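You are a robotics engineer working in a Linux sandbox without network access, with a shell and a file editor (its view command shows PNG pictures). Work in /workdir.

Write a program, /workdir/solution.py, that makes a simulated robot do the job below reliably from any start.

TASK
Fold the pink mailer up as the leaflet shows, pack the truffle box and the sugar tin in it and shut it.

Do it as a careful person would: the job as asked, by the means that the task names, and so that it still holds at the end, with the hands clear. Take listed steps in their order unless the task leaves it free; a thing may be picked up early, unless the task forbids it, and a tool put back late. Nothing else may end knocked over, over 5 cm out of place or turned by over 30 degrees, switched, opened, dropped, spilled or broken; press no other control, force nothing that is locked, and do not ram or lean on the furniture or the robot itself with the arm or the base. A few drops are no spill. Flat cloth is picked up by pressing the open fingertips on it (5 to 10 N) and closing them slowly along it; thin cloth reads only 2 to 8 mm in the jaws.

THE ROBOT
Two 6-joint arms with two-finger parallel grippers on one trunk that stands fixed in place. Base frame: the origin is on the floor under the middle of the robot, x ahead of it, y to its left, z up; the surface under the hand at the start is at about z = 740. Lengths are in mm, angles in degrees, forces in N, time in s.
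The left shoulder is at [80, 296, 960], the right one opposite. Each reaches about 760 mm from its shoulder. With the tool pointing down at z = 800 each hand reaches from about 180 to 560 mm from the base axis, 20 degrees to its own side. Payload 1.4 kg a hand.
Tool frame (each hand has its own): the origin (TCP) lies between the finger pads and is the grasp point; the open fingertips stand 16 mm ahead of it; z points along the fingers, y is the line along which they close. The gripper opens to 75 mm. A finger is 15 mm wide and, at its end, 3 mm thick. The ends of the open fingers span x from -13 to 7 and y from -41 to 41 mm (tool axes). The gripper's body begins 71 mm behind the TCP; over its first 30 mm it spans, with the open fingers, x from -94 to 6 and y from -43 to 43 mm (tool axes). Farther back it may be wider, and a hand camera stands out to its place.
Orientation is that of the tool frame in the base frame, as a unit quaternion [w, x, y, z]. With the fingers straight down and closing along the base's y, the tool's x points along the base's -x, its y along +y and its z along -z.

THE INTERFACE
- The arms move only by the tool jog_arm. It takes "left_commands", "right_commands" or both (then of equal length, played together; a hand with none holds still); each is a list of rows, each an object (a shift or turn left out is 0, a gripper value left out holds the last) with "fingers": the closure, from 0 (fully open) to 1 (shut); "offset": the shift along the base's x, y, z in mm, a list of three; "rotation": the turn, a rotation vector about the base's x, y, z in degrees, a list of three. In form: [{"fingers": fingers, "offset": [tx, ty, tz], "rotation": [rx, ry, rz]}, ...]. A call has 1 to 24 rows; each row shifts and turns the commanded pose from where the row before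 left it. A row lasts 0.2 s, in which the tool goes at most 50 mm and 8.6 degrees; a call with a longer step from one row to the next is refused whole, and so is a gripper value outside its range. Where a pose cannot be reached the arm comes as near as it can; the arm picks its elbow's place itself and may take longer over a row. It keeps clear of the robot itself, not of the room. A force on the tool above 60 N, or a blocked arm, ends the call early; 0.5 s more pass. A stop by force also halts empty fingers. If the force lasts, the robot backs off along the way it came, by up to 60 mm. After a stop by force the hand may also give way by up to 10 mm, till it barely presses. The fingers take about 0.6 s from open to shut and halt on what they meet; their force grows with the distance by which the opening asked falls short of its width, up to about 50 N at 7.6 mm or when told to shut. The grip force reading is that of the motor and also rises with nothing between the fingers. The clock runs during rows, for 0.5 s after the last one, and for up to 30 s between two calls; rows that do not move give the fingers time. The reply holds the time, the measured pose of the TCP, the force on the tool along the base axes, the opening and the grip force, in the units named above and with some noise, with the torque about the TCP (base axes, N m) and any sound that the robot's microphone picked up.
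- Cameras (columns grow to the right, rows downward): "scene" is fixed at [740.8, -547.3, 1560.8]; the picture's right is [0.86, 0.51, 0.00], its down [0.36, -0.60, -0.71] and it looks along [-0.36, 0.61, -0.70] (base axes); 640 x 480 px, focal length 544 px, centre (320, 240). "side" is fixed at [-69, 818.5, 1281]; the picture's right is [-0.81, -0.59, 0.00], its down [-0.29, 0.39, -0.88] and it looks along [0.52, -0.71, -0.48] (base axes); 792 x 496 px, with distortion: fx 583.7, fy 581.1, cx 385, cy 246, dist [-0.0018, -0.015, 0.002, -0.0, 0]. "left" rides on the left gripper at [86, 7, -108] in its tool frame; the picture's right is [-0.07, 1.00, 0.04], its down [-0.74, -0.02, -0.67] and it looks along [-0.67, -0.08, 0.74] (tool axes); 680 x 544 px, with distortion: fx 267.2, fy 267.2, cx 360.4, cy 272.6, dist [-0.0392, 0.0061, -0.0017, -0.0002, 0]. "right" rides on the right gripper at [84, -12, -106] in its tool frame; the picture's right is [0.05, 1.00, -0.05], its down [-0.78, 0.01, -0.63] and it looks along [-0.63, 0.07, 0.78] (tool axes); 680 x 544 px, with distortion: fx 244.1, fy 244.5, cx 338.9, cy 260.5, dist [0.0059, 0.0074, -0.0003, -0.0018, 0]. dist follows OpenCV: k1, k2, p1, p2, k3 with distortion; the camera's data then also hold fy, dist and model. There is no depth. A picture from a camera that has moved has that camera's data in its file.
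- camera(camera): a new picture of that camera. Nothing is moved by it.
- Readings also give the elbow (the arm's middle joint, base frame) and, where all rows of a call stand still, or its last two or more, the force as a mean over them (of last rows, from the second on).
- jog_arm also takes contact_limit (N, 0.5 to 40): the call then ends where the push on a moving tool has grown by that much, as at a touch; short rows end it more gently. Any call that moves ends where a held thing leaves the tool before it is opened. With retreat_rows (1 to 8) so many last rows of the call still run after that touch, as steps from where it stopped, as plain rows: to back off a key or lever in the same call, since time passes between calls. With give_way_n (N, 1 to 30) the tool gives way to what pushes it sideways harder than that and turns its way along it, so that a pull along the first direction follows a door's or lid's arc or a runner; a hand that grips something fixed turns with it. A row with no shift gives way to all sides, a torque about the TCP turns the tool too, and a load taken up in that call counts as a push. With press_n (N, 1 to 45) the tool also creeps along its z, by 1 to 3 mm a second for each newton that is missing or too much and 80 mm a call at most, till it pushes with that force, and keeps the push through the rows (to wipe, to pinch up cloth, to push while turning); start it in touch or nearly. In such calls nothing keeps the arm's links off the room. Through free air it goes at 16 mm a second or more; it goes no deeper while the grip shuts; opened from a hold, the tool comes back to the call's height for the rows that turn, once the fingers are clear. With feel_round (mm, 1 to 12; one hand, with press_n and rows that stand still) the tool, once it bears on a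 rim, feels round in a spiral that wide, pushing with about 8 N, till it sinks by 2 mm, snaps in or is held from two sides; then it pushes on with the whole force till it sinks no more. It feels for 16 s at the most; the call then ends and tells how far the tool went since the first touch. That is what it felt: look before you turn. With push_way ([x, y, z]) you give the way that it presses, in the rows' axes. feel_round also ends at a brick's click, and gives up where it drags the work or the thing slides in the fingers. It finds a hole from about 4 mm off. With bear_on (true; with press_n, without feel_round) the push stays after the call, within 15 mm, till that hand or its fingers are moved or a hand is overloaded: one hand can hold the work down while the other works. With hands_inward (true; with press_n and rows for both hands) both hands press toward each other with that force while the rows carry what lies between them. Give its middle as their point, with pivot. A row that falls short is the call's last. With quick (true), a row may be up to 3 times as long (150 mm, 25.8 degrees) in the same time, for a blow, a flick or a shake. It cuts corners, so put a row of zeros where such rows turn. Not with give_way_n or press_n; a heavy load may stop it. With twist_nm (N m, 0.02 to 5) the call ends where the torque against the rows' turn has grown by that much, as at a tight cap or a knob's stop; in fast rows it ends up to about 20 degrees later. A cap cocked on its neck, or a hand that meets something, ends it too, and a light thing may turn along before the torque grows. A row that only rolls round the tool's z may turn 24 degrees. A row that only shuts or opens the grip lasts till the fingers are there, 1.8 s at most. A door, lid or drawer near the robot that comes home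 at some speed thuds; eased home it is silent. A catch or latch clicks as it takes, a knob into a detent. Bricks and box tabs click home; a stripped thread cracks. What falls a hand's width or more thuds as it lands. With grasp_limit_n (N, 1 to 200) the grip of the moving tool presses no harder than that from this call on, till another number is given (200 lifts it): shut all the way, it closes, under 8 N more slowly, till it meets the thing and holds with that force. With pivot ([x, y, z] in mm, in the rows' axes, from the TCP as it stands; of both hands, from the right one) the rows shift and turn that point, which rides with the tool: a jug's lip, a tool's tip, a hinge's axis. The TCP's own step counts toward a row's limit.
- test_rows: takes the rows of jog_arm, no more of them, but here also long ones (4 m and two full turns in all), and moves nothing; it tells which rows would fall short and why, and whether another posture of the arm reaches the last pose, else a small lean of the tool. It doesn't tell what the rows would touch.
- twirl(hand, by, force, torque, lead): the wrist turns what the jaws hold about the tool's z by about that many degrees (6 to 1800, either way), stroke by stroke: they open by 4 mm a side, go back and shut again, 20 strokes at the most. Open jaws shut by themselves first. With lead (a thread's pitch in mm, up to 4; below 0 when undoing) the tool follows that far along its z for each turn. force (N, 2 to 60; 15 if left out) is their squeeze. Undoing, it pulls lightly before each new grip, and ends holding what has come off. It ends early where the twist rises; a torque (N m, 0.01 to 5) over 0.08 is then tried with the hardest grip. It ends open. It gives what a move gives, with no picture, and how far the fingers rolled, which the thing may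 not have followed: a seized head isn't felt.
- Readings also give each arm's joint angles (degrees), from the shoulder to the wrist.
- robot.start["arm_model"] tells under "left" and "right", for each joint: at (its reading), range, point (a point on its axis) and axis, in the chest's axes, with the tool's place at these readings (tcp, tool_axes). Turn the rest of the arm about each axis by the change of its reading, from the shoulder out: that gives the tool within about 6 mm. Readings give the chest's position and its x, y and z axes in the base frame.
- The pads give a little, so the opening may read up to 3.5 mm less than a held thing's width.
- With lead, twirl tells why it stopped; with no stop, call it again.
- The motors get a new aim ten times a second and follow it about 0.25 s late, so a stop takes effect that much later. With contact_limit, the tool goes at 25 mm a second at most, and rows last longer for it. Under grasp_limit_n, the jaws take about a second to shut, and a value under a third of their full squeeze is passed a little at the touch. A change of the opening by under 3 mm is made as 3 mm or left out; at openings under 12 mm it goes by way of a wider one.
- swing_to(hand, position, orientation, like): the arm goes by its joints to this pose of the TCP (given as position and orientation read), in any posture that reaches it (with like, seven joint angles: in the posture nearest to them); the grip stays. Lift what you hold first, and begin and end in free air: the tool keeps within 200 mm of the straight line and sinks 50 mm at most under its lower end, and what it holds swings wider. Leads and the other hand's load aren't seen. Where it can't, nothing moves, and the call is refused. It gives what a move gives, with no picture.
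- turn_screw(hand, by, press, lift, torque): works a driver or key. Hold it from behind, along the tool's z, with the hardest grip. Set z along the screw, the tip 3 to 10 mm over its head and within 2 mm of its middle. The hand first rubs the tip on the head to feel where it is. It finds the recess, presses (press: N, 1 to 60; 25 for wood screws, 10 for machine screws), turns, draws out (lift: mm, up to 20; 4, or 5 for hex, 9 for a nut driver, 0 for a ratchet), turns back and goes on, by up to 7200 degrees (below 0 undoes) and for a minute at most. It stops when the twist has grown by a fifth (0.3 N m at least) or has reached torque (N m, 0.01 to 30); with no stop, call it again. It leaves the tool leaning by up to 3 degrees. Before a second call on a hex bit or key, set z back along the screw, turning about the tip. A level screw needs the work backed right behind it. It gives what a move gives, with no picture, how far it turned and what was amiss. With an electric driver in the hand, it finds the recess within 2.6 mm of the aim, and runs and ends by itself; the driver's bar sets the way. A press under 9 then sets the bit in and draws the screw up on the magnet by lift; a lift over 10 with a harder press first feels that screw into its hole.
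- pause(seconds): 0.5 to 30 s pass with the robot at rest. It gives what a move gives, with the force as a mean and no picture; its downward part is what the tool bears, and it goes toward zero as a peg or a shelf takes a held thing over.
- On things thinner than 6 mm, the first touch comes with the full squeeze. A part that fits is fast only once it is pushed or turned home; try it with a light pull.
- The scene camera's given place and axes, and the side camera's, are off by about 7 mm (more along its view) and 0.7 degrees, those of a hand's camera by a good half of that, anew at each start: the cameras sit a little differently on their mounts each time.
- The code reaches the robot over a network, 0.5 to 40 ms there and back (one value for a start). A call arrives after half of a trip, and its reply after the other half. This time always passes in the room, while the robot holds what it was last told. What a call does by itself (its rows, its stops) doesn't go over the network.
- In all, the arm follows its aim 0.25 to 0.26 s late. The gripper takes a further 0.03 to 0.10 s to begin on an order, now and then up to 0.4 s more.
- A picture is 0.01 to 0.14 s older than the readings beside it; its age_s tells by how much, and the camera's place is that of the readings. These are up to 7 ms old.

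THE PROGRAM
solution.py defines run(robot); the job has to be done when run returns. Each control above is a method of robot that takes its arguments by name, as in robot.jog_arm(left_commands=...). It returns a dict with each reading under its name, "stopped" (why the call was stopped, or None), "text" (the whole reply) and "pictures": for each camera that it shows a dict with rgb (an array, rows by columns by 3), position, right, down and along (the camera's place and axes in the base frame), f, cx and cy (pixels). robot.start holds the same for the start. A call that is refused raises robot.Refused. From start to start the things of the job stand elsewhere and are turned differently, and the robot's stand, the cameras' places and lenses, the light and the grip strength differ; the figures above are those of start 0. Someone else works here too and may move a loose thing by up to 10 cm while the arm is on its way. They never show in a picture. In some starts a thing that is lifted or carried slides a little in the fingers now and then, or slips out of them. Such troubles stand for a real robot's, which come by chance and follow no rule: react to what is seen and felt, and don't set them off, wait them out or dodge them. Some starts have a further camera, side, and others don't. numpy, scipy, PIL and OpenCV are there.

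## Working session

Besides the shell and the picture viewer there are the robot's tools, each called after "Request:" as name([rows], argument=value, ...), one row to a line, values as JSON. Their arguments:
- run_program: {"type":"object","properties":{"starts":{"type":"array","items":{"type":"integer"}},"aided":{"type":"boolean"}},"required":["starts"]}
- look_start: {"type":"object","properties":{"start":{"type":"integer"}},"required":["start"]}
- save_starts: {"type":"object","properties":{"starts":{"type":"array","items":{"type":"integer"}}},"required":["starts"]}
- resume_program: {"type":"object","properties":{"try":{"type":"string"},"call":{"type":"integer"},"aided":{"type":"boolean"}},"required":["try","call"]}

Start 0 reads:
t: 0.0
left_position: [317.2, 238.5, 952.2]
left_orientation: [0.007, -0.001, 1.0, -0.003]
left_contact_force: [-0.5, -0.4, 0.0]
left_torque: [0.0, -0.04, -0.01]
left_width: 75.0
left_gripper_force: 0.0
left_joint angles: [11.4, 7.2, 0.0, 103.1, 68.8, 89.8, 11.5]
left_elbow: [112.0, 288.9, 1222.0]
right_position: [296.9, -402.5, 978.2]
right_orientation: [-0.004, 0.002, 1.0, -0.006]
right_contact_force: [0.5, 0.3, 0.4]
right_torque: [0.02, -0.01, -0.02]
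right_width: 75.0
right_gripper_force: 0.2
right_joint angles: [-19.6, 6.0, 0.0, 98.7, 75.5, 90.8, -19.5]
right_elbow: [105.0, -315.9, 1222.8]
chest position: [-0.1, -0.0, 960.0]
chest axes: [[1.0, 0.0, 0.0], [0.0, 1.0, 0.0], [0.0, 0.0, 1.0]]
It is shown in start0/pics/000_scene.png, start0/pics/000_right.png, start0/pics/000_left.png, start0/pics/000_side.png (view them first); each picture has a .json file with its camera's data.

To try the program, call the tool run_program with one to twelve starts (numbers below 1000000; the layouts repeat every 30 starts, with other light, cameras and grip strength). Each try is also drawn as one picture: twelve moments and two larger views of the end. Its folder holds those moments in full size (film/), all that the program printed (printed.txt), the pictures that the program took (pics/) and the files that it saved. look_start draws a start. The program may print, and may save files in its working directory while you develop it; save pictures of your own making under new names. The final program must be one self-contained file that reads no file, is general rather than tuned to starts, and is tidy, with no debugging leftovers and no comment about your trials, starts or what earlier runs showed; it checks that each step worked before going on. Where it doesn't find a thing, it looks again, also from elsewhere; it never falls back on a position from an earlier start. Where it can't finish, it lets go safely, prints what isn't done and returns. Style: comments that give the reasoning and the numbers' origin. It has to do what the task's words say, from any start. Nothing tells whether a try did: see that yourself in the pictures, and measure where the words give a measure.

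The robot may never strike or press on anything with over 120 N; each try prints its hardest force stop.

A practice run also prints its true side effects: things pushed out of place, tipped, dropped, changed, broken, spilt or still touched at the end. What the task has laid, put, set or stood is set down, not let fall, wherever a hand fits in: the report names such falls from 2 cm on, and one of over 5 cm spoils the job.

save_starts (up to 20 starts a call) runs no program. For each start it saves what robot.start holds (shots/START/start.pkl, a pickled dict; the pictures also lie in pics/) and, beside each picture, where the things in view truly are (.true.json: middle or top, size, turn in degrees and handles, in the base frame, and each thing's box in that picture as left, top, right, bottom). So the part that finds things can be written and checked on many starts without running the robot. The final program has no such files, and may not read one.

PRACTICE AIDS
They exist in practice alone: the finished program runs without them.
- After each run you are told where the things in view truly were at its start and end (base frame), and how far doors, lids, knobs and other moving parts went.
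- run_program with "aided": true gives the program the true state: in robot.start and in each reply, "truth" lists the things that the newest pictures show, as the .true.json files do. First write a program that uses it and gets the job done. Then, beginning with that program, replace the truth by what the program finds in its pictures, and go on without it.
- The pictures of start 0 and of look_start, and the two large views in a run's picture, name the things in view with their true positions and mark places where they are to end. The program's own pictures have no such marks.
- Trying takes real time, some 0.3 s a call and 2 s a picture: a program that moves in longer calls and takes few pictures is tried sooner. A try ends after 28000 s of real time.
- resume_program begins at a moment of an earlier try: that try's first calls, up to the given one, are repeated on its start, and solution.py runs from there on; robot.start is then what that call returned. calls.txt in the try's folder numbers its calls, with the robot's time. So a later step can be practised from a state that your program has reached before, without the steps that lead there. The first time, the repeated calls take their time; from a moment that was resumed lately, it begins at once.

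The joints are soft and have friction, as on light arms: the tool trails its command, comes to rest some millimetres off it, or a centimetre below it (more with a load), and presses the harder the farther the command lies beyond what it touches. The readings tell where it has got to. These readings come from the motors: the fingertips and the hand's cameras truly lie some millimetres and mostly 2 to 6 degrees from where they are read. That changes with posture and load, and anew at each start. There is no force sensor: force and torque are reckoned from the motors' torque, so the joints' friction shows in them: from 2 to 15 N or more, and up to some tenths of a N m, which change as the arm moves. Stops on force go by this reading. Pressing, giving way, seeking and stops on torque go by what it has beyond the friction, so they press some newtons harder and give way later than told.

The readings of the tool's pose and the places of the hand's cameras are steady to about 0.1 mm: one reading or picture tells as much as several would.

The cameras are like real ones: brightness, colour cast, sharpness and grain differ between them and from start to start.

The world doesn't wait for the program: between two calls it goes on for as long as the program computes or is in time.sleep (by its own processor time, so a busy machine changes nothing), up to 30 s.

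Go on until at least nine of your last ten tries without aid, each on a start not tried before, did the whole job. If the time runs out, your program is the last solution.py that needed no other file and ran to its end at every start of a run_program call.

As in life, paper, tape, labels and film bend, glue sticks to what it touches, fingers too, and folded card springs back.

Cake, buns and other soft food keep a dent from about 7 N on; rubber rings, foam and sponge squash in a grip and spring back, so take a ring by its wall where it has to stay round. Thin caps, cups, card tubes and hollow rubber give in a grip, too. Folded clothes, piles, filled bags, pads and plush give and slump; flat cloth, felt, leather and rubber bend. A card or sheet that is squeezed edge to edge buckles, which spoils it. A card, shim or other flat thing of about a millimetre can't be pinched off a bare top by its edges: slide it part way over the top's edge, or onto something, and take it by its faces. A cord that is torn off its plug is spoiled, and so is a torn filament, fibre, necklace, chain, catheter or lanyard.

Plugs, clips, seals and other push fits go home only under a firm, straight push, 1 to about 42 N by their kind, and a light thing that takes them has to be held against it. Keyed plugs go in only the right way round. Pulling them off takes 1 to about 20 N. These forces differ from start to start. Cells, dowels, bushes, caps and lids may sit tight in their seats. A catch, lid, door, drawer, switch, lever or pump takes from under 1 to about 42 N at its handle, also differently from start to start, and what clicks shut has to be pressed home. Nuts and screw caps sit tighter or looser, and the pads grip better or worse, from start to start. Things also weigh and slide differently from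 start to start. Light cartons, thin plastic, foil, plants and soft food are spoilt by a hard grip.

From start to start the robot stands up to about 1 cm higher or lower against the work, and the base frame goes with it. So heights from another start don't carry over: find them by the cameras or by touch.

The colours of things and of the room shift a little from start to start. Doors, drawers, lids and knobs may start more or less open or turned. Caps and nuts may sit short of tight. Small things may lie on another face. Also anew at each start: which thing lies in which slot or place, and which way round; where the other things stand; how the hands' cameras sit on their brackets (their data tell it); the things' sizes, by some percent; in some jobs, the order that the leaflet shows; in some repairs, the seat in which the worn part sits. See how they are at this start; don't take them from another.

```bash
cd /workdir && ls -laR . | head -50 && cat start0/pics/*.json; nproc; free -g
```

```text
.:
total 16
drwxr-xr-x  4 agent agent 4096 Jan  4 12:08 .
drwxr-xr-x 22 root  root  4096 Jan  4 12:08 ..
drwxr-xr-x  2 agent agent 4096 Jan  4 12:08 pics
drwxr-xr-x  3 agent agent 4096 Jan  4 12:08 start0

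./pics:
total 8
drwxr-xr-x 2 agent agent 4096 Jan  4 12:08 .
drwxr-xr-x 4 agent agent 4096 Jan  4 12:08 ..

./start0:
total 12
drwxr-xr-x 3 agent agent 4096 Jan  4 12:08 .
drwxr-xr-x 4 agent agent 4096 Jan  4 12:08 ..
drwxr-xr-x 2 agent agent 4096 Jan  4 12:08 pics

./start0/pics:
total 1940
drwxr-xr-x 2 agent agent   4096 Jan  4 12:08 .
drwxr-xr-x 3 agent agent   4096 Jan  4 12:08 ..
-rw-r--r-- 1 agent agent    277 Jan  1  1970 000_left.json
-rw-r--r-- 1 agent agent 524544 Jan  1  1970 000_left.png
-rw-r--r-- 1 agent agent    275 Jan  1  1970 000_right.json
-rw-r--r-- 1 agent agent 445053 Jan  1  1970 000_right.png
-rw-r--r-- 1 agent agent    195 Jan  1  1970 000_scene.json
-rw-r--r-- 1 agent agent 481403 Jan  1  1970 000_scene.png
-rw-r--r-- 1 agent agent    272 Jan  1  1970 000_side.json
-rw-r--r-- 1 agent agent 501933 Jan  1  1970 000_side.png
{"position": [231.4, 246.5, 1059.7], "right": [0.0695, 0.9965, -0.047], "down": [0.7313, -0.0188, 0.6818], "along": [0.6785, -0.0817, -0.7301], "f": 267.2, "cx": 360.4, "cy": 272.6, "fy": 267.2, "dist": [-0.0392, 0.0061, -0.0017, -0.0002, 0], "model": "radial", "age_s": 0.033}{"position": [213.5, -413.2, 1085.3], "right": [-0.0514, 0.9981, 0.0356], "down": [0.781, 0.0179, 0.6243], "along": [0.6225, 0.0598, -0.7804], "f": 244.1, "cx": 338.9, "cy": 260.5, "fy": 244.5, "dist": [0.0059, 0.0074, -0.0003, -0.0018, 0], "model": "radial", "age_s": 0.024}{"position": [740.8, -547.3, 1560.8], "right": [0.8617, 0.5074, 0.0], "down": [0.356, -0.6047, -0.7124], "along": [-0.3615, 0.6139, -0.7017], "f": 544.1, "cx": 320.0, "cy": 240.0, "age_s": 0.049}{"position": [-69.0, 818.5, 1281.0], "right": [-0.8072, -0.5903, 0.0], "down": [-0.2854, 0.3903, -0.8753], "along": [0.5167, -0.7066, -0.4835], "f": 583.7, "cx": 385.0, "cy": 246.0, "fy": 581.1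, "dist": [-0.0018, -0.015, 0.002, -0.0, 0], "model": "radial", "age_s": 0.021}2
               total        used        free      shared  buff/cache   available
Mem:               3           0           3           0           0           3
Swap:              0           0           0
```

View /workdir/start0/pics/000_scene.png

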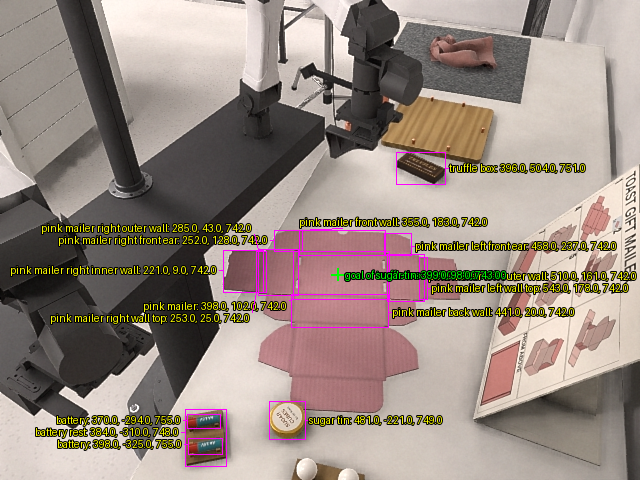

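View /workdir/start0/pics/000_right.png

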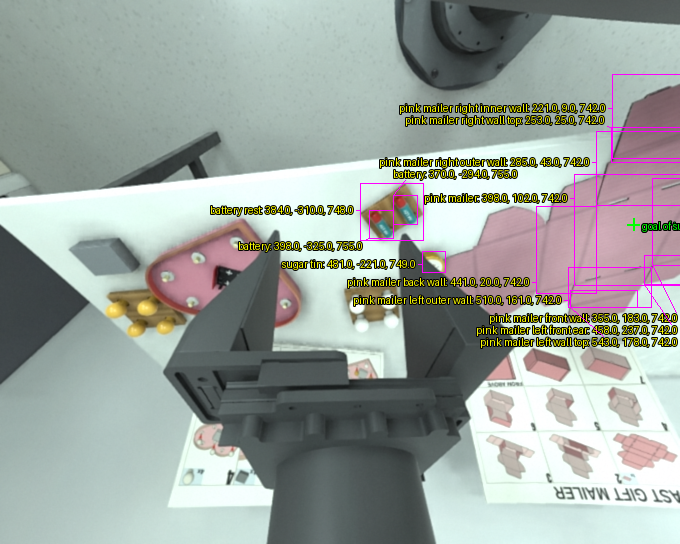

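View /workdir/start0/pics/000_left.png

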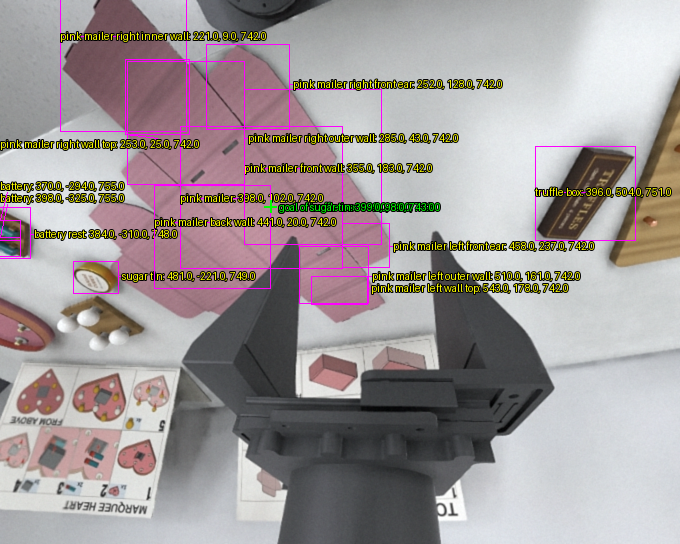

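View /workdir/start0/pics/000_side.png

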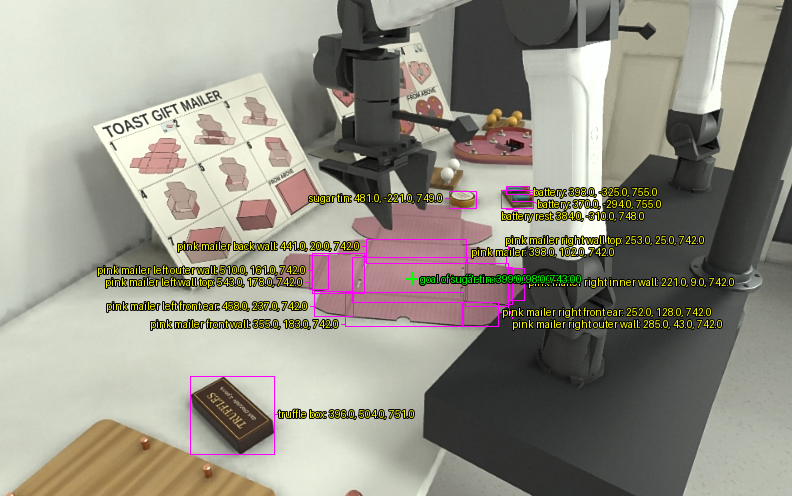

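Request:
save_starts(starts=[0,1,2,3,4,5,6,7,8,9,10,11,12,13,14,15,16,17,18,19])

```text
shots/0: start.pkl, pics/000_scene.true.json, pics/000_right.true.json, pics/000_left.true.json, pics/000_side.true.json
shots/1: start.pkl, pics/000_scene.true.json, pics/000_right.true.json, pics/000_left.true.json, pics/000_side.true.json
shots/2: start.pkl, pics/000_scene.true.json, pics/000_right.true.json, pics/000_left.true.json, pics/000_side.true.json
shots/3: start.pkl, pics/000_scene.true.json, pics/000_right.true.json, pics/000_left.true.json, pics/000_side.true.json
shots/4: start.pkl, pics/000_scene.true.json, pics/000_right.true.json, pics/000_left.true.json, pics/000_side.true.json
shots/5: start.pkl, pics/000_scene.true.json, pics/000_right.true.json, pics/000_left.true.json, pics/000_side.true.json
shots/6: start.pkl, pics/000_scene.true.json, pics/000_right.true.json, pics/000_left.true.json, pics/000_side.true.json
shots/7: start.pkl, pics/000_scene.true.json, pics/000_right.true.json, pics/000_left.true.json, pics/000_side.true.json
shots/8: start.pkl, pics/000_scene.true.json, pics/000_right.true.json, pics/000_left.true.json, pics/000_side.true.json
shots/9: start.pkl, pics/000_scene.true.json, pics/000_right.true.json, pics/000_left.true.json, pics/000_side.true.json
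shots/10: start.pkl, pics/000_scene.true.json, pics/000_right.true.json, pics/000_left.true.json, pics/000_side.true.json
shots/11: start.pkl, pics/000_scene.true.json, pics/000_right.true.json, pics/000_left.true.json, pics/000_side.true.json
shots/12: start.pkl, pics/000_scene.true.json, pics/000_right.true.json, pics/000_left.true.json, pics/000_side.true.json
shots/13: start.pkl, pics/000_scene.true.json, pics/000_right.true.json, pics/000_left.true.json, pics/000_side.true.json
shots/14: start.pkl, pics/000_scene.true.json, pics/000_right.true.json, pics/000_left.true.json, pics/000_side.true.json
shots/15: start.pkl, pics/000_scene.true.json, pics/000_right.true.json, pics/000_left.true.json, pics/000_side.true.json
shots/16: start.pkl, pics/000_scene.true.json, pics/000_right.true.json, pics/000_left.true.json, pics/000_side.true.json
shots/17: start.pkl, pics/000_scene.true.json, pics/000_right.true.json, pics/000_left.true.json, pics/000_side.true.json
shots/18: start.pkl, pics/000_scene.true.json, pics/000_right.true.json, pics/000_left.true.json, pics/000_side.true.json
shots/19: start.pkl, pics/000_scene.true.json, pics/000_right.true.json, pics/000_left.true.json, pics/000_side.true.json
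```

```bash
cd /workdir && ls shots/0 shots/0/pics; cat shots/0/pics/000_scene.true.json; echo; python3 -c "
import pickle
s=pickle.load(open('shots/0/start.pkl','rb'))
for k,v in s.items():
    if k=='pictures':
        for c,p in v.items(): print(c,{a:(b if a!='rgb' else b.shape) for a,b in p.items()})
    else: print(k,v)
"; python3 -V; pip list 2>/dev/null
```

```text
shots/0:
pics
start.pkl

shots/0/pics:
000_left.json
000_left.png
000_left.true.json
000_right.json
000_right.png
000_right.true.json
000_scene.json
000_scene.png
000_scene.true.json
000_side.json
000_side.png
000_side.true.json
{"time_s": 0.0, "things": [{"name": "pink mailer", "centre": [398.0, 102.0, 742.0], "size": [186.0, 118.0, 3.0], "yaw": -152.0, "tilt": 0, "foot_top_z": [740.0, 743.0], "box": [293, 251, 389, 299]}, {"name": "truffle box", "centre": [396.0, 504.0, 751.0], "size": [110.0, 48.0, 21.0], "yaw": -9.0, "tilt": 0, "foot_top_z": [740.0, 761.0], "box": [396, 152, 445, 184]}, {"name": "pink mailer inside", "top": [399.0, 98.0, 743.0], "size": [142.0, 91.0], "yaw": -152.0}, {"name": "sugar tin", "centre": [481.0, -221.0, 749.0], "size": [57.0, 57.0, 18.0], "yaw": 160.0, "tilt": 0, "foot_top_z": [740.0, 758.0], "box": [269, 401, 305, 439]}, {"name": "pink mailer front wall", "centre": [355.0, 183.0, 742.0], "moves": "turns", "axis": [0.88, 0.47, 0.0], "pivot": [370.0, 154.0, 742.0], "now": 0.0, "shut_open": [90.0, 0.0], "box": [299, 230, 385, 255]}, {"name": "pink mailer right front ear", "centre": [252.0, 128.0, 742.0], "handles": [[236.0, 115.0, 742.0]], "moves": "turns", "axis": [-0.47, 0.88, 0.0], "pivot": [275.0, 142.0, 742.0], "now": -0.0, "shut_open": [90.0, 0.0], "box": [274, 230, 302, 251]}, {"name": "pink mailer left front ear", "centre": [458.0, 237.0, 742.0], "handles": [[478.0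, 243.0, 742.0]], "moves": "turns", "axis": [0.47, -0.88, 0.0], "pivot": [434.0, 226.0, 742.0], "now": -0.0, "shut_open": [90.0, 0.0], "box": [384, 233, 411, 255]}, {"name": "battery", "centre": [398.0, -325.0, 755.0], "size": [50.0, 14.0, 14.0], "yaw": -138.0, "tilt": 3, "foot_top_z": [748.0, 763.0], "box": [188, 438, 222, 454]}, {"name": "battery", "centre": [370.0, -294.0, 755.0], "size": [50.0, 14.0, 14.0], "yaw": -138.0, "tilt": 3, "foot_top_z": [748.0, 763.0], "box": [187, 414, 220, 428]}, {"name": "battery rest", "centre": [384.0, -310.0, 748.0], "size": [60.0, 80.0, 16.0], "yaw": -138.0, "tilt": 0, "foot_top_z": [740.0, 756.0], "box": [185, 409, 226, 466]}, {"name": "pink mailer right outer wall", "centre": [285.0, 43.0, 742.0], "moves": "turns", "axis": [-0.47, 0.88, 0.0], "pivot": [315.0, 58.0, 742.0], "now": -0.0, "shut_open": [90.0, 0.0], "box": [258, 249, 298, 295]}, {"name": "pink mailer left outer wall", "centre": [510.0, 161.0, 742.0], "moves": "turns", "axis": [0.47, -0.88, 0.0], "pivot": [480.0, 145.0, 742.0], "now": -0.0, "shut_open": [90.0, 0.0], "box": [387, 254, 424, 301]}, {"name": "pink mailer right wall top", "centre": [253.0, 25.0, 742.0], "moves": "turns", "axis": [-0.47, 0.88, 0.0], "pivot": [256.0, 27.0, 742.0], "now": -0.0, "shut_open": [90.0, 0.0], "box": [256, 251, 266, 292]}, {"name": "pink mailer left wall top", "centre": [543.0, 178.0, 742.0], "moves": "turns", "axis": [0.47, -0.88, 0.0], "pivot": [539.0, 176.0, 742.0], "now": 0.0, "shut_open": [90.0, 0.0], "box": [419, 257, 427, 299]}, {"name": "pink mailer right inner wall", "centre": [221.0, 9.0, 742.0], "handles": [[198.0, -3.0, 742.0]], "moves": "turns", "axis": [-0.47, 0.88, 0.0], "pivot": [250.0, 24.0, 742.0], "now": -0.0, "shut_open": [90.0, 0.0], "box": [223, 250, 263, 292]}, {"name":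 "pink mailer back wall", "centre": [441.0, 20.0, 742.0], "moves": "turns", "axis": [-0.88, -0.47, 0.0], "pivot": [425.0, 50.0, 742.0], "now": -0.0, "shut_open": [90.0, 0.0], "box": [291, 294, 388, 327]}]}
stopped None
text t: 0.0
left_position: [317.2, 238.5, 952.2]
left_orientation: [0.007, -0.001, 1.0, -0.003]
left_contact_force: [-0.5, -0.4, 0.0]
left_torque: [0.0, -0.04, -0.01]
left_width: 75.0
left_gripper_force: 0.0
left_joint angles: [11.4, 7.2, 0.0, 103.1, 68.8, 89.8, 11.5]
left_elbow: [112.0, 288.9, 1222.0]
right_position: [296.9, -402.5, 978.2]
right_orientation: [-0.004, 0.002, 1.0, -0.006]
right_contact_force: [0.5, 0.3, 0.4]
right_torque: [0.02, -0.01, -0.02]
right_width: 75.0
right_gripper_force: 0.2
right_joint angles: [-19.6, 6.0, 0.0, 98.7, 75.5, 90.8, -19.5]
right_elbow: [105.0, -315.9, 1222.8]
chest position: [-0.1, -0.0, 960.0]
chest axes: [[1.0, 0.0, 0.0], [0.0, 1.0, 0.0], [0.0, 0.0, 1.0]]
t 0.0
left_position [317.2, 238.5, 952.2]
left_orientation [0.007, -0.001, 1.0, -0.003]
left_contact_force [-0.5, -0.4, 0.0]
left_torque [0.0, -0.04, -0.01]
left_width 75.0
left_gripper_force 0.0
left_joint angles [11.4, 7.2, 0.0, 103.1, 68.8, 89.8, 11.5]
left_elbow [112.0, 288.9, 1222.0]
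right_position [296.9, -402.5, 978.2]
right_orientation [-0.004, 0.002, 1.0, -0.006]
right_contact_force [0.5, 0.3, 0.4]
right_torque [0.02, -0.01, -0.02]
right_width 75.0
right_gripper_force 0.2
right_joint angles [-19.6, 6.0, 0.0, 98.7, 75.5, 90.8, -19.5]
right_elbow [105.0, -315.9, 1222.8]
chest position [-0.1, -0.0, 960.0]
chest axes [[1.0, 0.0, 0.0], [0.0, 1.0, 0.0], [0.0, 0.0, 1.0]]
scene {'position': array([ 740.8, -547.3, 1560.8]), 'right': array([0.8617, 0.5074, 0.    ]), 'down': array([ 0.356 , -0.6047, -0.7124]), 'along': array([-0.3615,  0.6139, -0.7017]), 'f': 544.1, 'cx': 320.0, 'cy': 240.0, 'age_s': 0.049, 'rgb': (480, 640, 3)}
right {'position': array([ 213.5, -413.2, 1085.3]), 'right': array([-0.0514,  0.9981,  0.0356]), 'down': array([0.781 , 0.0179, 0.6243]), 'along': array([ 0.6225,  0.0598, -0.7804]), 'f': 244.1, 'cx': 338.9, 'cy': 260.5, 'fy': 244.5, 'dist': array([ 0.0059,  0.0074, -0.0003, -0.0018,  0.    ]), 'model': 'radial', 'age_s': 0.024, 'rgb': (544, 680, 3)}
left {'position': array([ 231.4,  246.5, 1059.7]), 'right': array([ 0.0695,  0.9965, -0.047 ]), 'down': array([ 0.7313, -0.0188,  0.6818]), 'along': array([ 0.6785, -0.0817, -0.7301]), 'f': 267.2, 'cx': 360.4, 'cy': 272.6, 'fy': 267.2, 'dist': array([-0.0392,  0.0061, -0.0017, -0.0002,  0.    ]), 'model': 'radial', 'age_s': 0.033, 'rgb': (544, 680, 3)}
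side {'position': array([ -69. ,  818.5, 1281. ]), 'right': array([-0.8072, -0.5903,  0.    ]), 'down': array([-0.2854,  0.3903, -0.8753]), 'along': array([ 0.5167, -0.7066, -0.4835]), 'f': 583.7, 'cx': 385.0, 'cy': 246.0, 'fy': 581.1, 'dist': array([-0.0018, -0.015 ,  0.002 , -0.    ,  0.    ]), 'model': 'radial', 'age_s': 0.021, 'rgb': (496, 792, 3)}
arm_model {'left': {'at': [11.4, 7.21, 0.0, 103.15, 68.78, 89.79, 11.51], 'range': [[-148.0, 173.0], [-88.0, 118.0], [0.0, 0.0], [2.0, 175.0], [-88.0, 88.0], [2.0, 178.0], [-118.0, 118.0]], 'point': [[60.0, 300.0, -40.9], [79.6, 296.0, 0.0], [79.6, 296.0, 0.0], [112.1, 289.5, 261.9], [357.7, 239.9, 232.9], [397.5, 231.9, 159.5], [359.3, 239.5, 123.6]], 'axis': [[0.0, 0.0, -1.0], [0.1977, 0.9803, 0.0], [0.0, 0.0, 0.0], [0.1977, 0.9803, 0.0], [0.1977, 0.9803, 0.0], [0.9802, -0.1977, 0.015], [-0.014, 0.0066, 0.9999]], 'slides': [False, False, False, False, False, False, False], 'tcp': [317.2, 238.6, -8.0], 'tool_axes': [[-0.9999, -0.002, -0.014], [-0.0019, 1.0, -0.0066], [0.014, -0.0066, -0.9999]]}, 'right': {'at': [-19.64, 5.99, 0.0, 98.74, 75.46, 90.8, -19.47], 'range': [[-148.0, 173.0], [-88.0, 118.0], [0.0, 0.0], [2.0, 175.0], [-88.0, 88.0], [2.0, 178.0], [-118.0, 118.0]], 'point': [[60.0, -300.0, -40.9], [78.8, -306.7, 0.0], [78.8, -306.7, 0.0], [104.8, -316.0, 262.6], [342.3, -400.7, 258.3], [379.3, -414.0, 184.1], [341.8, -401.1, 149.0]], 'axis': [[0.0, 0.0, 1.0], [0.3362, 0.9418, 0.0], [0.0, 0.0, 0.0], [0.3362, 0.9418, 0.0], [0.3362, 0.9418, 0.0], [-0.9418, 0.3362, 0.0034], [-0.0079, -0.012, -0.9999]], 'slides': [False, False, False, False, False, False, False], 'tcp': [296.8, -402.5, 18.3], 'tool_axes': [[-1.0, 0.003, 0.0078], [0.0029, 0.9999, -0.012], [-0.0079, -0.012, -0.9999]]}}
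Python 3.13.15
```

```bash
cd /workdir && mkdir -p dev && python3 -c "
from PIL import Image
for j,rng in enumerate([range(0,9),range(9,18)]):
    W=Image.new('RGB',(640*3,480*3))
    for i,s in enumerate(rng):
        W.paste(Image.open(f'shots/{s}/pics/000_scene.png'),((i%3)*640,(i//3)*480))
    W.save(f'dev/sheet{j}.png')
"
```

```text
(no output)
```

View /workdir/dev/sheet0.png

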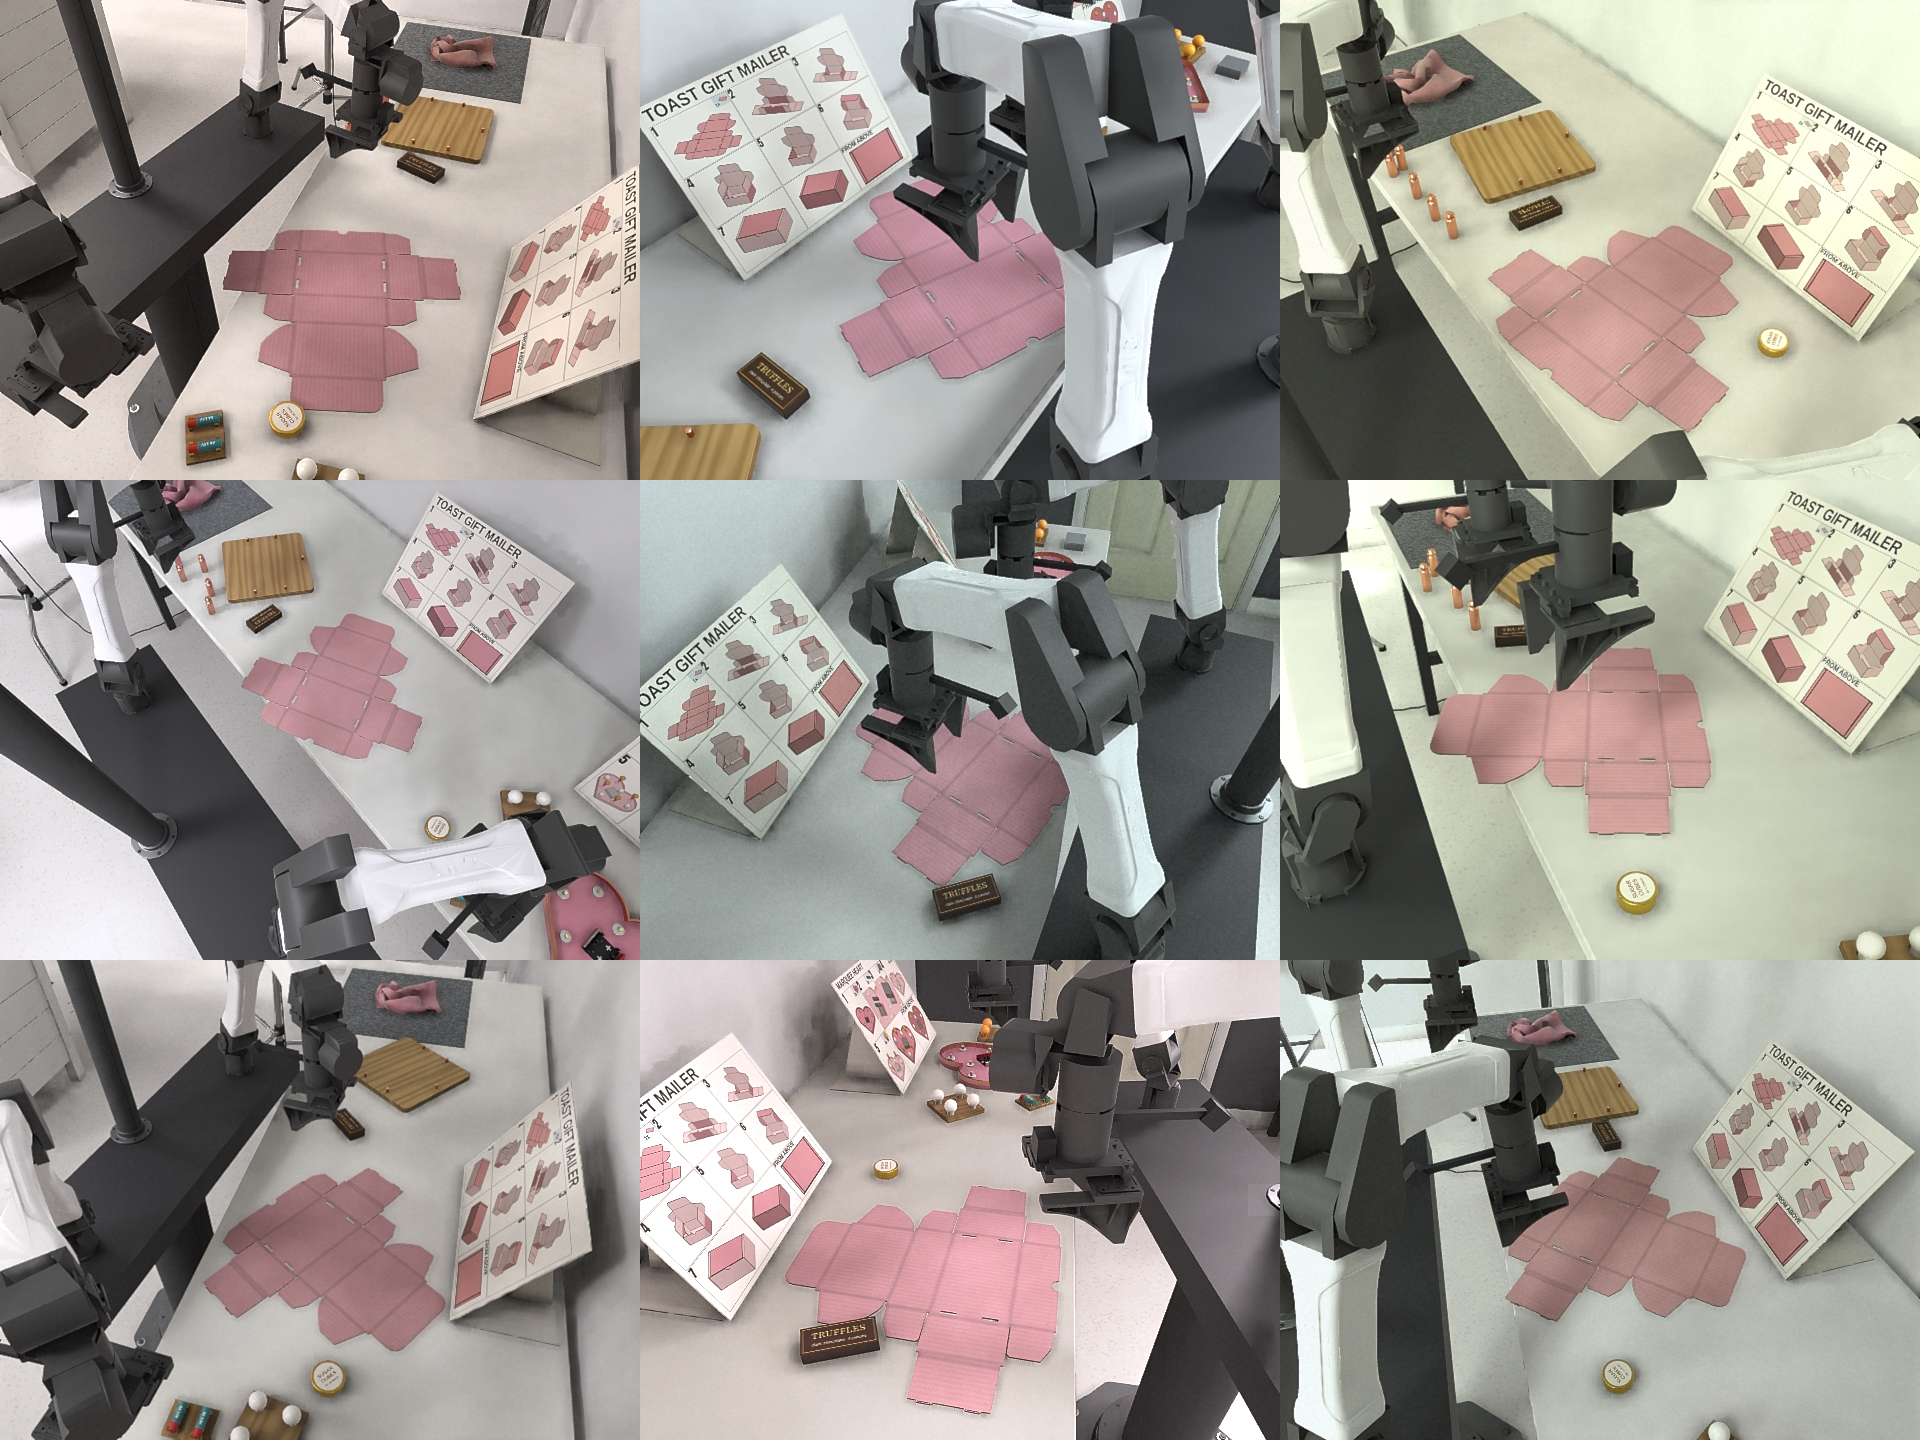

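View /workdir/dev/sheet1.png

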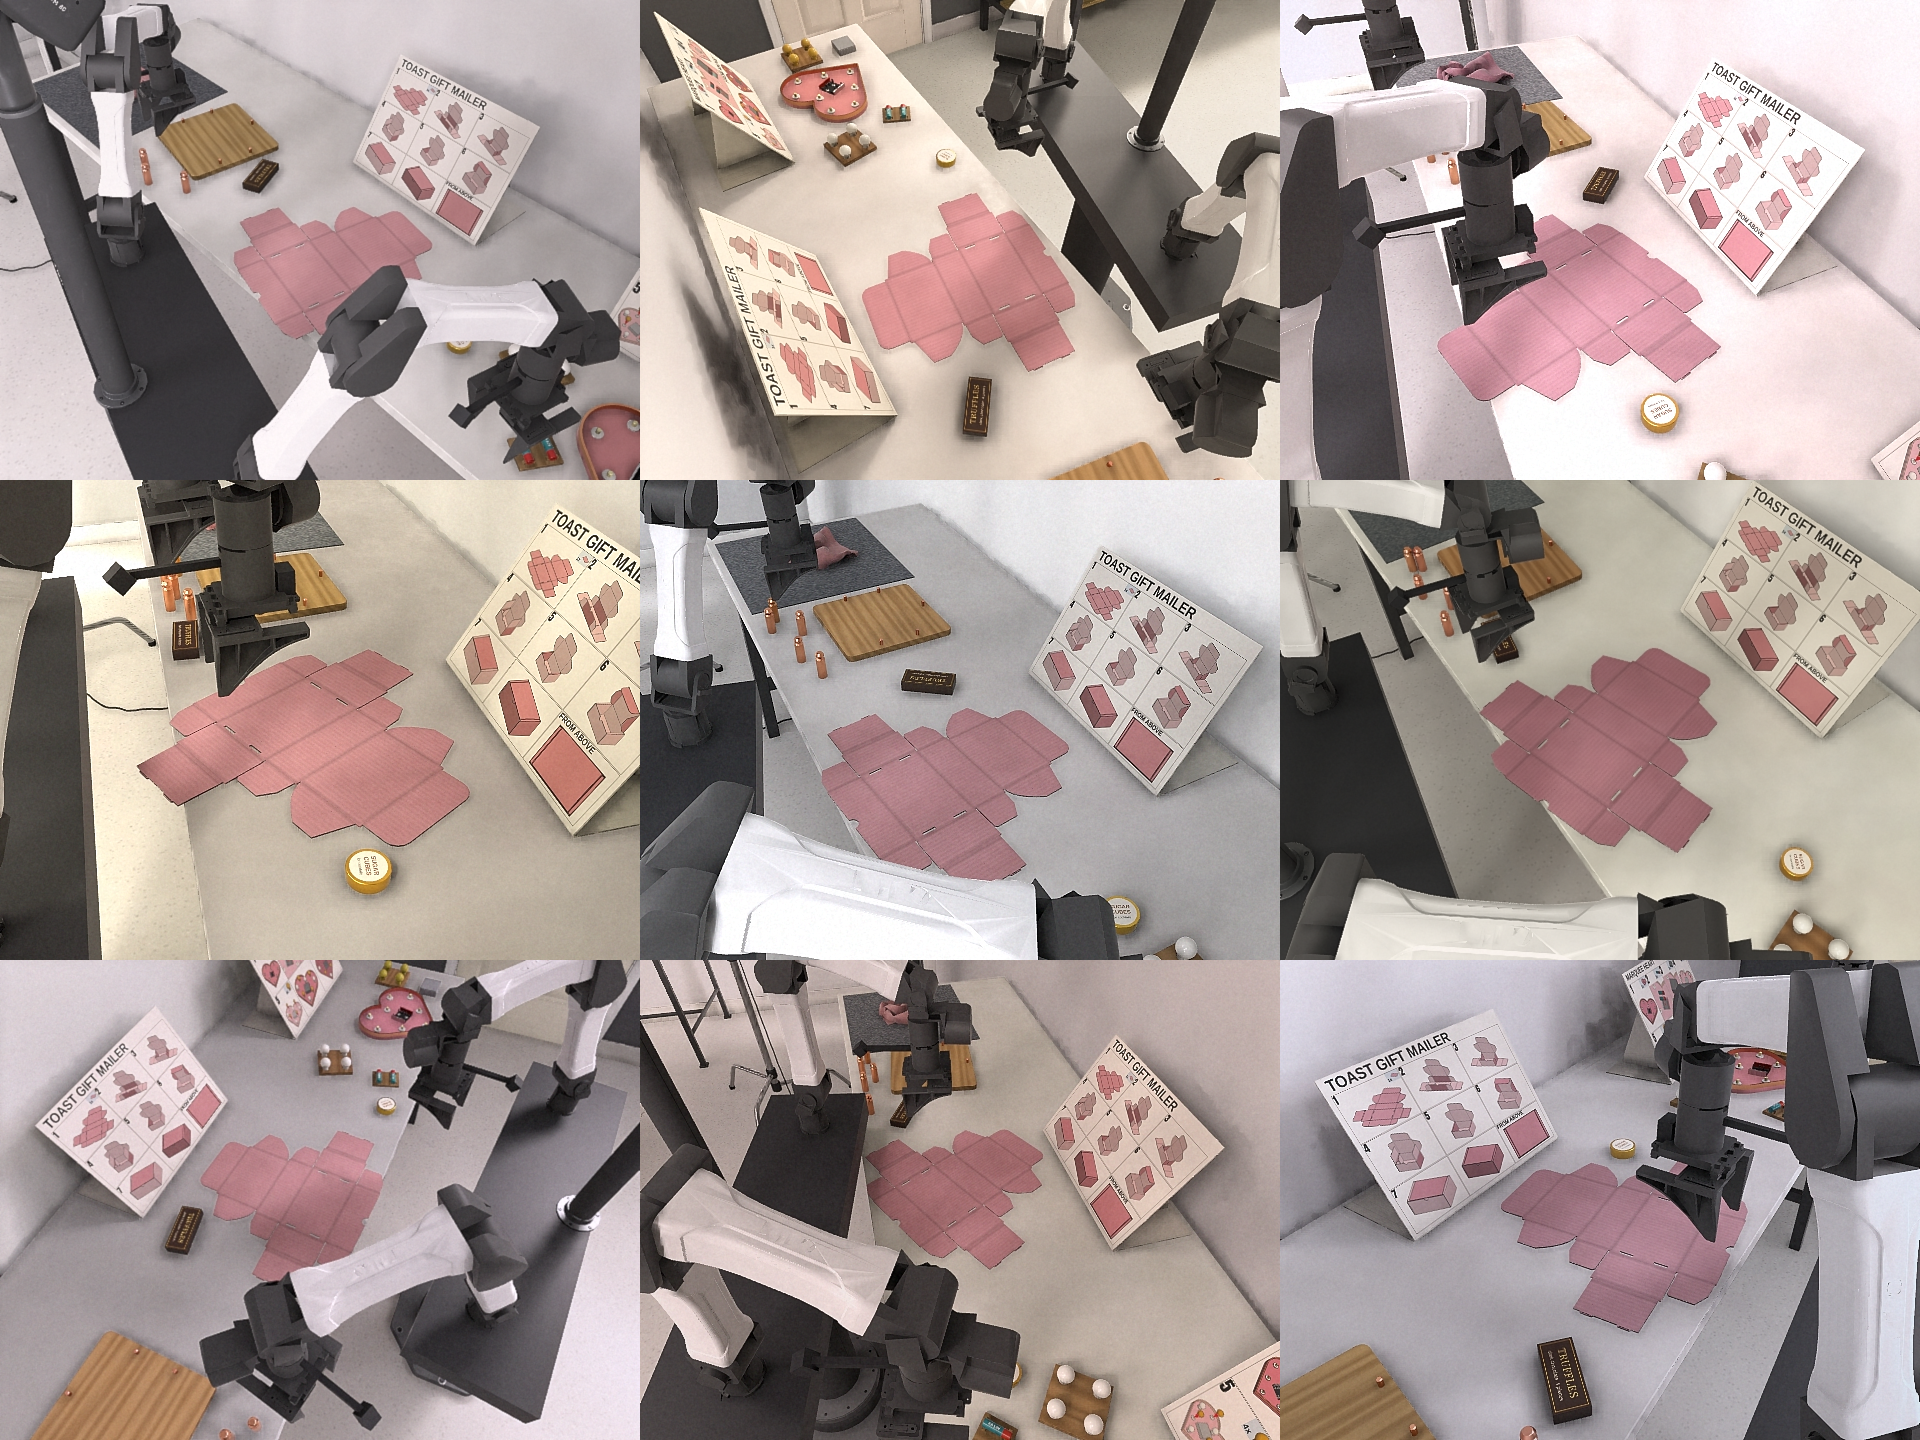

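Request:
save_starts(starts=[20,21,22,23,24,25,26,27,28,29])

```text
shots/20: start.pkl, pics/000_scene.true.json, pics/000_right.true.json, pics/000_left.true.json, pics/000_side.true.json
shots/21: start.pkl, pics/000_scene.true.json, pics/000_right.true.json, pics/000_left.true.json, pics/000_side.true.json
shots/22: start.pkl, pics/000_scene.true.json, pics/000_right.true.json, pics/000_left.true.json, pics/000_side.true.json
shots/23: start.pkl, pics/000_scene.true.json, pics/000_right.true.json, pics/000_left.true.json, pics/000_side.true.json
shots/24: start.pkl, pics/000_scene.true.json, pics/000_right.true.json, pics/000_left.true.json, pics/000_side.true.json
shots/25: start.pkl, pics/000_scene.true.json, pics/000_right.true.json, pics/000_left.true.json, pics/000_side.true.json
shots/26: start.pkl, pics/000_scene.true.json, pics/000_right.true.json, pics/000_left.true.json, pics/000_side.true.json
shots/27: start.pkl, pics/000_scene.true.json, pics/000_right.true.json, pics/000_left.true.json, pics/000_side.true.json
shots/28: start.pkl, pics/000_scene.true.json, pics/000_right.true.json, pics/000_left.true.json, pics/000_side.true.json
shots/29: start.pkl, pics/000_scene.true.json, pics/000_right.true.json, pics/000_left.true.json, pics/000_side.true.json
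```

```bash
cd /workdir && cat > dev/tab.py <<'E'
import json,glob,pickle,numpy as np
def things(s):
    T={}
    for f in sorted(glob.glob(f'shots/{s}/pics/*.true.json')):
        for t in json.load(open(f))['things']: T[t['name']]=t
    return T
if __name__=='__main__':
  names=set()
  for s in range(30):
    T=things(s); names|=set(T)
    m=T['pink mailer']; st=pickle.load(open(f'shots/{s}/start.pkl','rb'))
    f=lambda n:(T[n]['centre'],T[n]['size'],T[n]['yaw']) if n in T else None
    g=lambda n: '%s %s %s'%tuple(np.array(x).astype(int).tolist() for x in f(n)) if f(n) else None
    print(s,g('pink mailer'),'|',g('truffle box'),'|',g('sugar tin'),'|',[int(v) for v in st['pictures']['scene']['position']],'side' in st['pictures'])
  print(sorted(names))
E
python3 dev/tab.py
python3 -c "
from PIL import Image
a=Image.open('shots/1/pics/000_scene.png').crop((0,10,290,290)).resize((1160,1120),Image.LANCZOS); a.save('dev/leaf.png')
"
```

```text
0 [398, 102, 742] [186, 118, 3] -152 | [396, 504, 751] [110, 48, 21] -9 | [481, -221, 749] [57, 57, 18] 160 | [740, -547, 1560] True
1 [374, 33, 742] [186, 118, 3] -112 | [504, 359, 752] [99, 43, 22] 179 | [428, -298, 750] [49, 49, 19] -97 | [23, 561, 1460] True
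2 [419, 180, 744] [186, 118, 3] -77 | [478, 496, 753] [100, 44, 22] -2 | [639, -12, 752] [50, 50, 18] 31 | [12, -416, 1627] True
3 [455, 85, 743] [186, 118, 3] -62 | [474, 414, 752] [99, 43, 21] -176 | [438, -318, 751] [54, 54, 18] -164 | [87, -372, 1706] True
4 [333, 15, 734] [186, 118, 3] -102 | [288, 256, 743] [98, 43, 21] -140 | [386, -351, 742] [55, 55, 20] -141 | [141, 588, 1494] True
5 [503, -62, 736] [186, 118, 3] 65 | [437, 260, 746] [103, 45, 22] -16 | [369, -367, 744] [49, 49, 20] 86 | [144, -778, 1360] True
6 [387, -35, 743] [186, 118, 3] -115 | [341, 320, 754] [97, 43, 24] 141 | [535, -316, 751] [57, 57, 19] 58 | [657, -674, 1595] True
7 [440, 1, 741] [186, 118, 3] -106 | [646, 117, 750] [104, 46, 20] -171 | [593, -299, 748] [49, 49, 18] -90 | [527, 595, 1350] True
8 [457, 134, 751] [186, 118, 3] -134 | [577, 418, 761] [100, 44, 23] 91 | [398, -199, 760] [49, 49, 19] 113 | [256, -557, 1467] True
9 [402, 175, 737] [186, 118, 3] -89 | [463, 534, 746] [112, 49, 21] -143 | [576, -143, 744] [50, 50, 18] 86 | [-60, -719, 1798] True
10 [388, 170, 739] [186, 118, 3] -84 | [535, 441, 747] [102, 45, 20] -115 | [396, -201, 747] [53, 53, 19] -57 | [661, 717, 1663] True
11 [529, 84, 746] [186, 118, 3] 108 | [642, 374, 755] [113, 50, 21] 49 | [501, -196, 755] [55, 55, 19] -176 | [257, -552, 1432] True
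12 [448, 84, 736] [186, 118, 3] -155 | [331, 350, 745] [104, 45, 21] -98 | [456, -245, 744] [54, 54, 18] -103 | [260, -708, 1343] True
13 [412, 200, 737] [186, 118, 3] -68 | [496, 504, 747] [109, 48, 23] 157 | [649, -118, 744] [54, 54, 18] -13 | [291, -605, 1557] True
14 [457, 47, 746] [186, 118, 3] -65 | [415, 395, 755] [110, 48, 21] -93 | [663, -290, 754] [50, 50, 20] -116 | [201, -509, 1683] True
15 [480, 181, 743] [186, 118, 3] -86 | [711, 404, 754] [113, 49, 23] 108 | [470, -187, 752] [54, 54, 20] 55 | [192, 693, 1673] True
16 [348, 171, 742] [186, 118, 3] -50 | [251, 486, 751] [103, 45, 20] -108 | [471, -263, 750] [50, 50, 18] 155 | [379, -584, 1562] True
17 [425, -119, 748] [186, 118, 3] -86 | [401, 232, 758] [112, 49, 21] 136 | [613, -315, 757] [55, 55, 20] -106 | [119, 607, 1379] True
18 [423, 153, 734] [186, 118, 3] -113 | [445, 438, 744] [98, 43, 23] -24 | [534, -250, 742] [50, 50, 19] -46 | [749, -638, 1461] True
19 [485, -52, 741] [186, 118, 3] -122 | [491, 223, 751] [108, 47, 22] 176 | [465, -319, 749] [50, 50, 20] 62 | [472, 439, 1642] True
20 [398, -65, 740] [186, 118, 3] -124 | [340, 366, 749] [105, 46, 22] 65 | [387, -306, 748] [57, 57, 20] 56 | [-40, 1010, 1565] True
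21 [382, 38, 747] [186, 118, 3] -86 | [544, 301, 755] [100, 44, 21] 23 | [346, -356, 754] [56, 56, 18] 160 | [101, -1022, 1597] True
22 [360, -45, 742] [186, 118, 3] -123 | [605, 130, 751] [105, 46, 22] -99 | [360, -307, 749] [50, 50, 19] 114 | [61, 374, 1679] True
23 [366, 98, 741] [186, 118, 3] -75 | [449, 401, 750] [102, 45, 21] -12 | [456, -296, 750] [53, 53, 20] -23 | [196, 684, 1475] True
24 [446, 158, 749] [186, 118, 3] -55 | [333, 479, 759] [98, 43, 22] 171 | [567, -209, 758] [50, 50, 21] -154 | [52, -1019, 2165] True
25 [451, -92, 747] [186, 118, 3] -39 | [552, 294, 757] [102, 45, 22] -79 | [380, -268, 755] [51, 51, 18] -132 | [112, 688, 1363] True
26 [439, 161, 740] [186, 118, 3] -59 | [465, 480, 749] [113, 49, 21] -118 | [625, -194, 748] [50, 50, 20] -128 | [380, -471, 1705] True
27 [405, 88, 740] [186, 118, 3] -82 | [471, 417, 749] [111, 49, 22] -113 | [490, -221, 747] [51, 51, 18] 97 | [136, 714, 1462] True
28 [374, -47, 746] [186, 118, 3] -113 | [559, 214, 755] [109, 48, 23] -7 | [484, -395, 754] [50, 50, 20] -111 | [711, 713, 1379] True
29 [451, 214, 739] [186, 118, 3] -94 | [597, 484, 749] [98, 43, 23] 159 | [633, -92, 746] [53, 53, 18] -68 | [-1068, 1898, 2325] True
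['battery', 'battery rest', 'copper post', 'globe holder', 'marquee heart', 'napkin holder', 'pink mailer', 'pink mailer back wall', 'pink mailer front wall', 'pink mailer inside', 'pink mailer left back ear', 'pink mailer left front ear', 'pink mailer left inner wall', 'pink mailer left lid wing', 'pink mailer left outer wall', 'pink mailer left wall top', 'pink mailer lid', 'pink mailer right back ear', 'pink mailer right front ear', 'pink mailer right inner wall', 'pink mailer right lid wing', 'pink mailer right outer wall', 'pink mailer right wall top', 'pink mailer tuck flap', 'sugar tin', 'truffle box', 'white globe']
```

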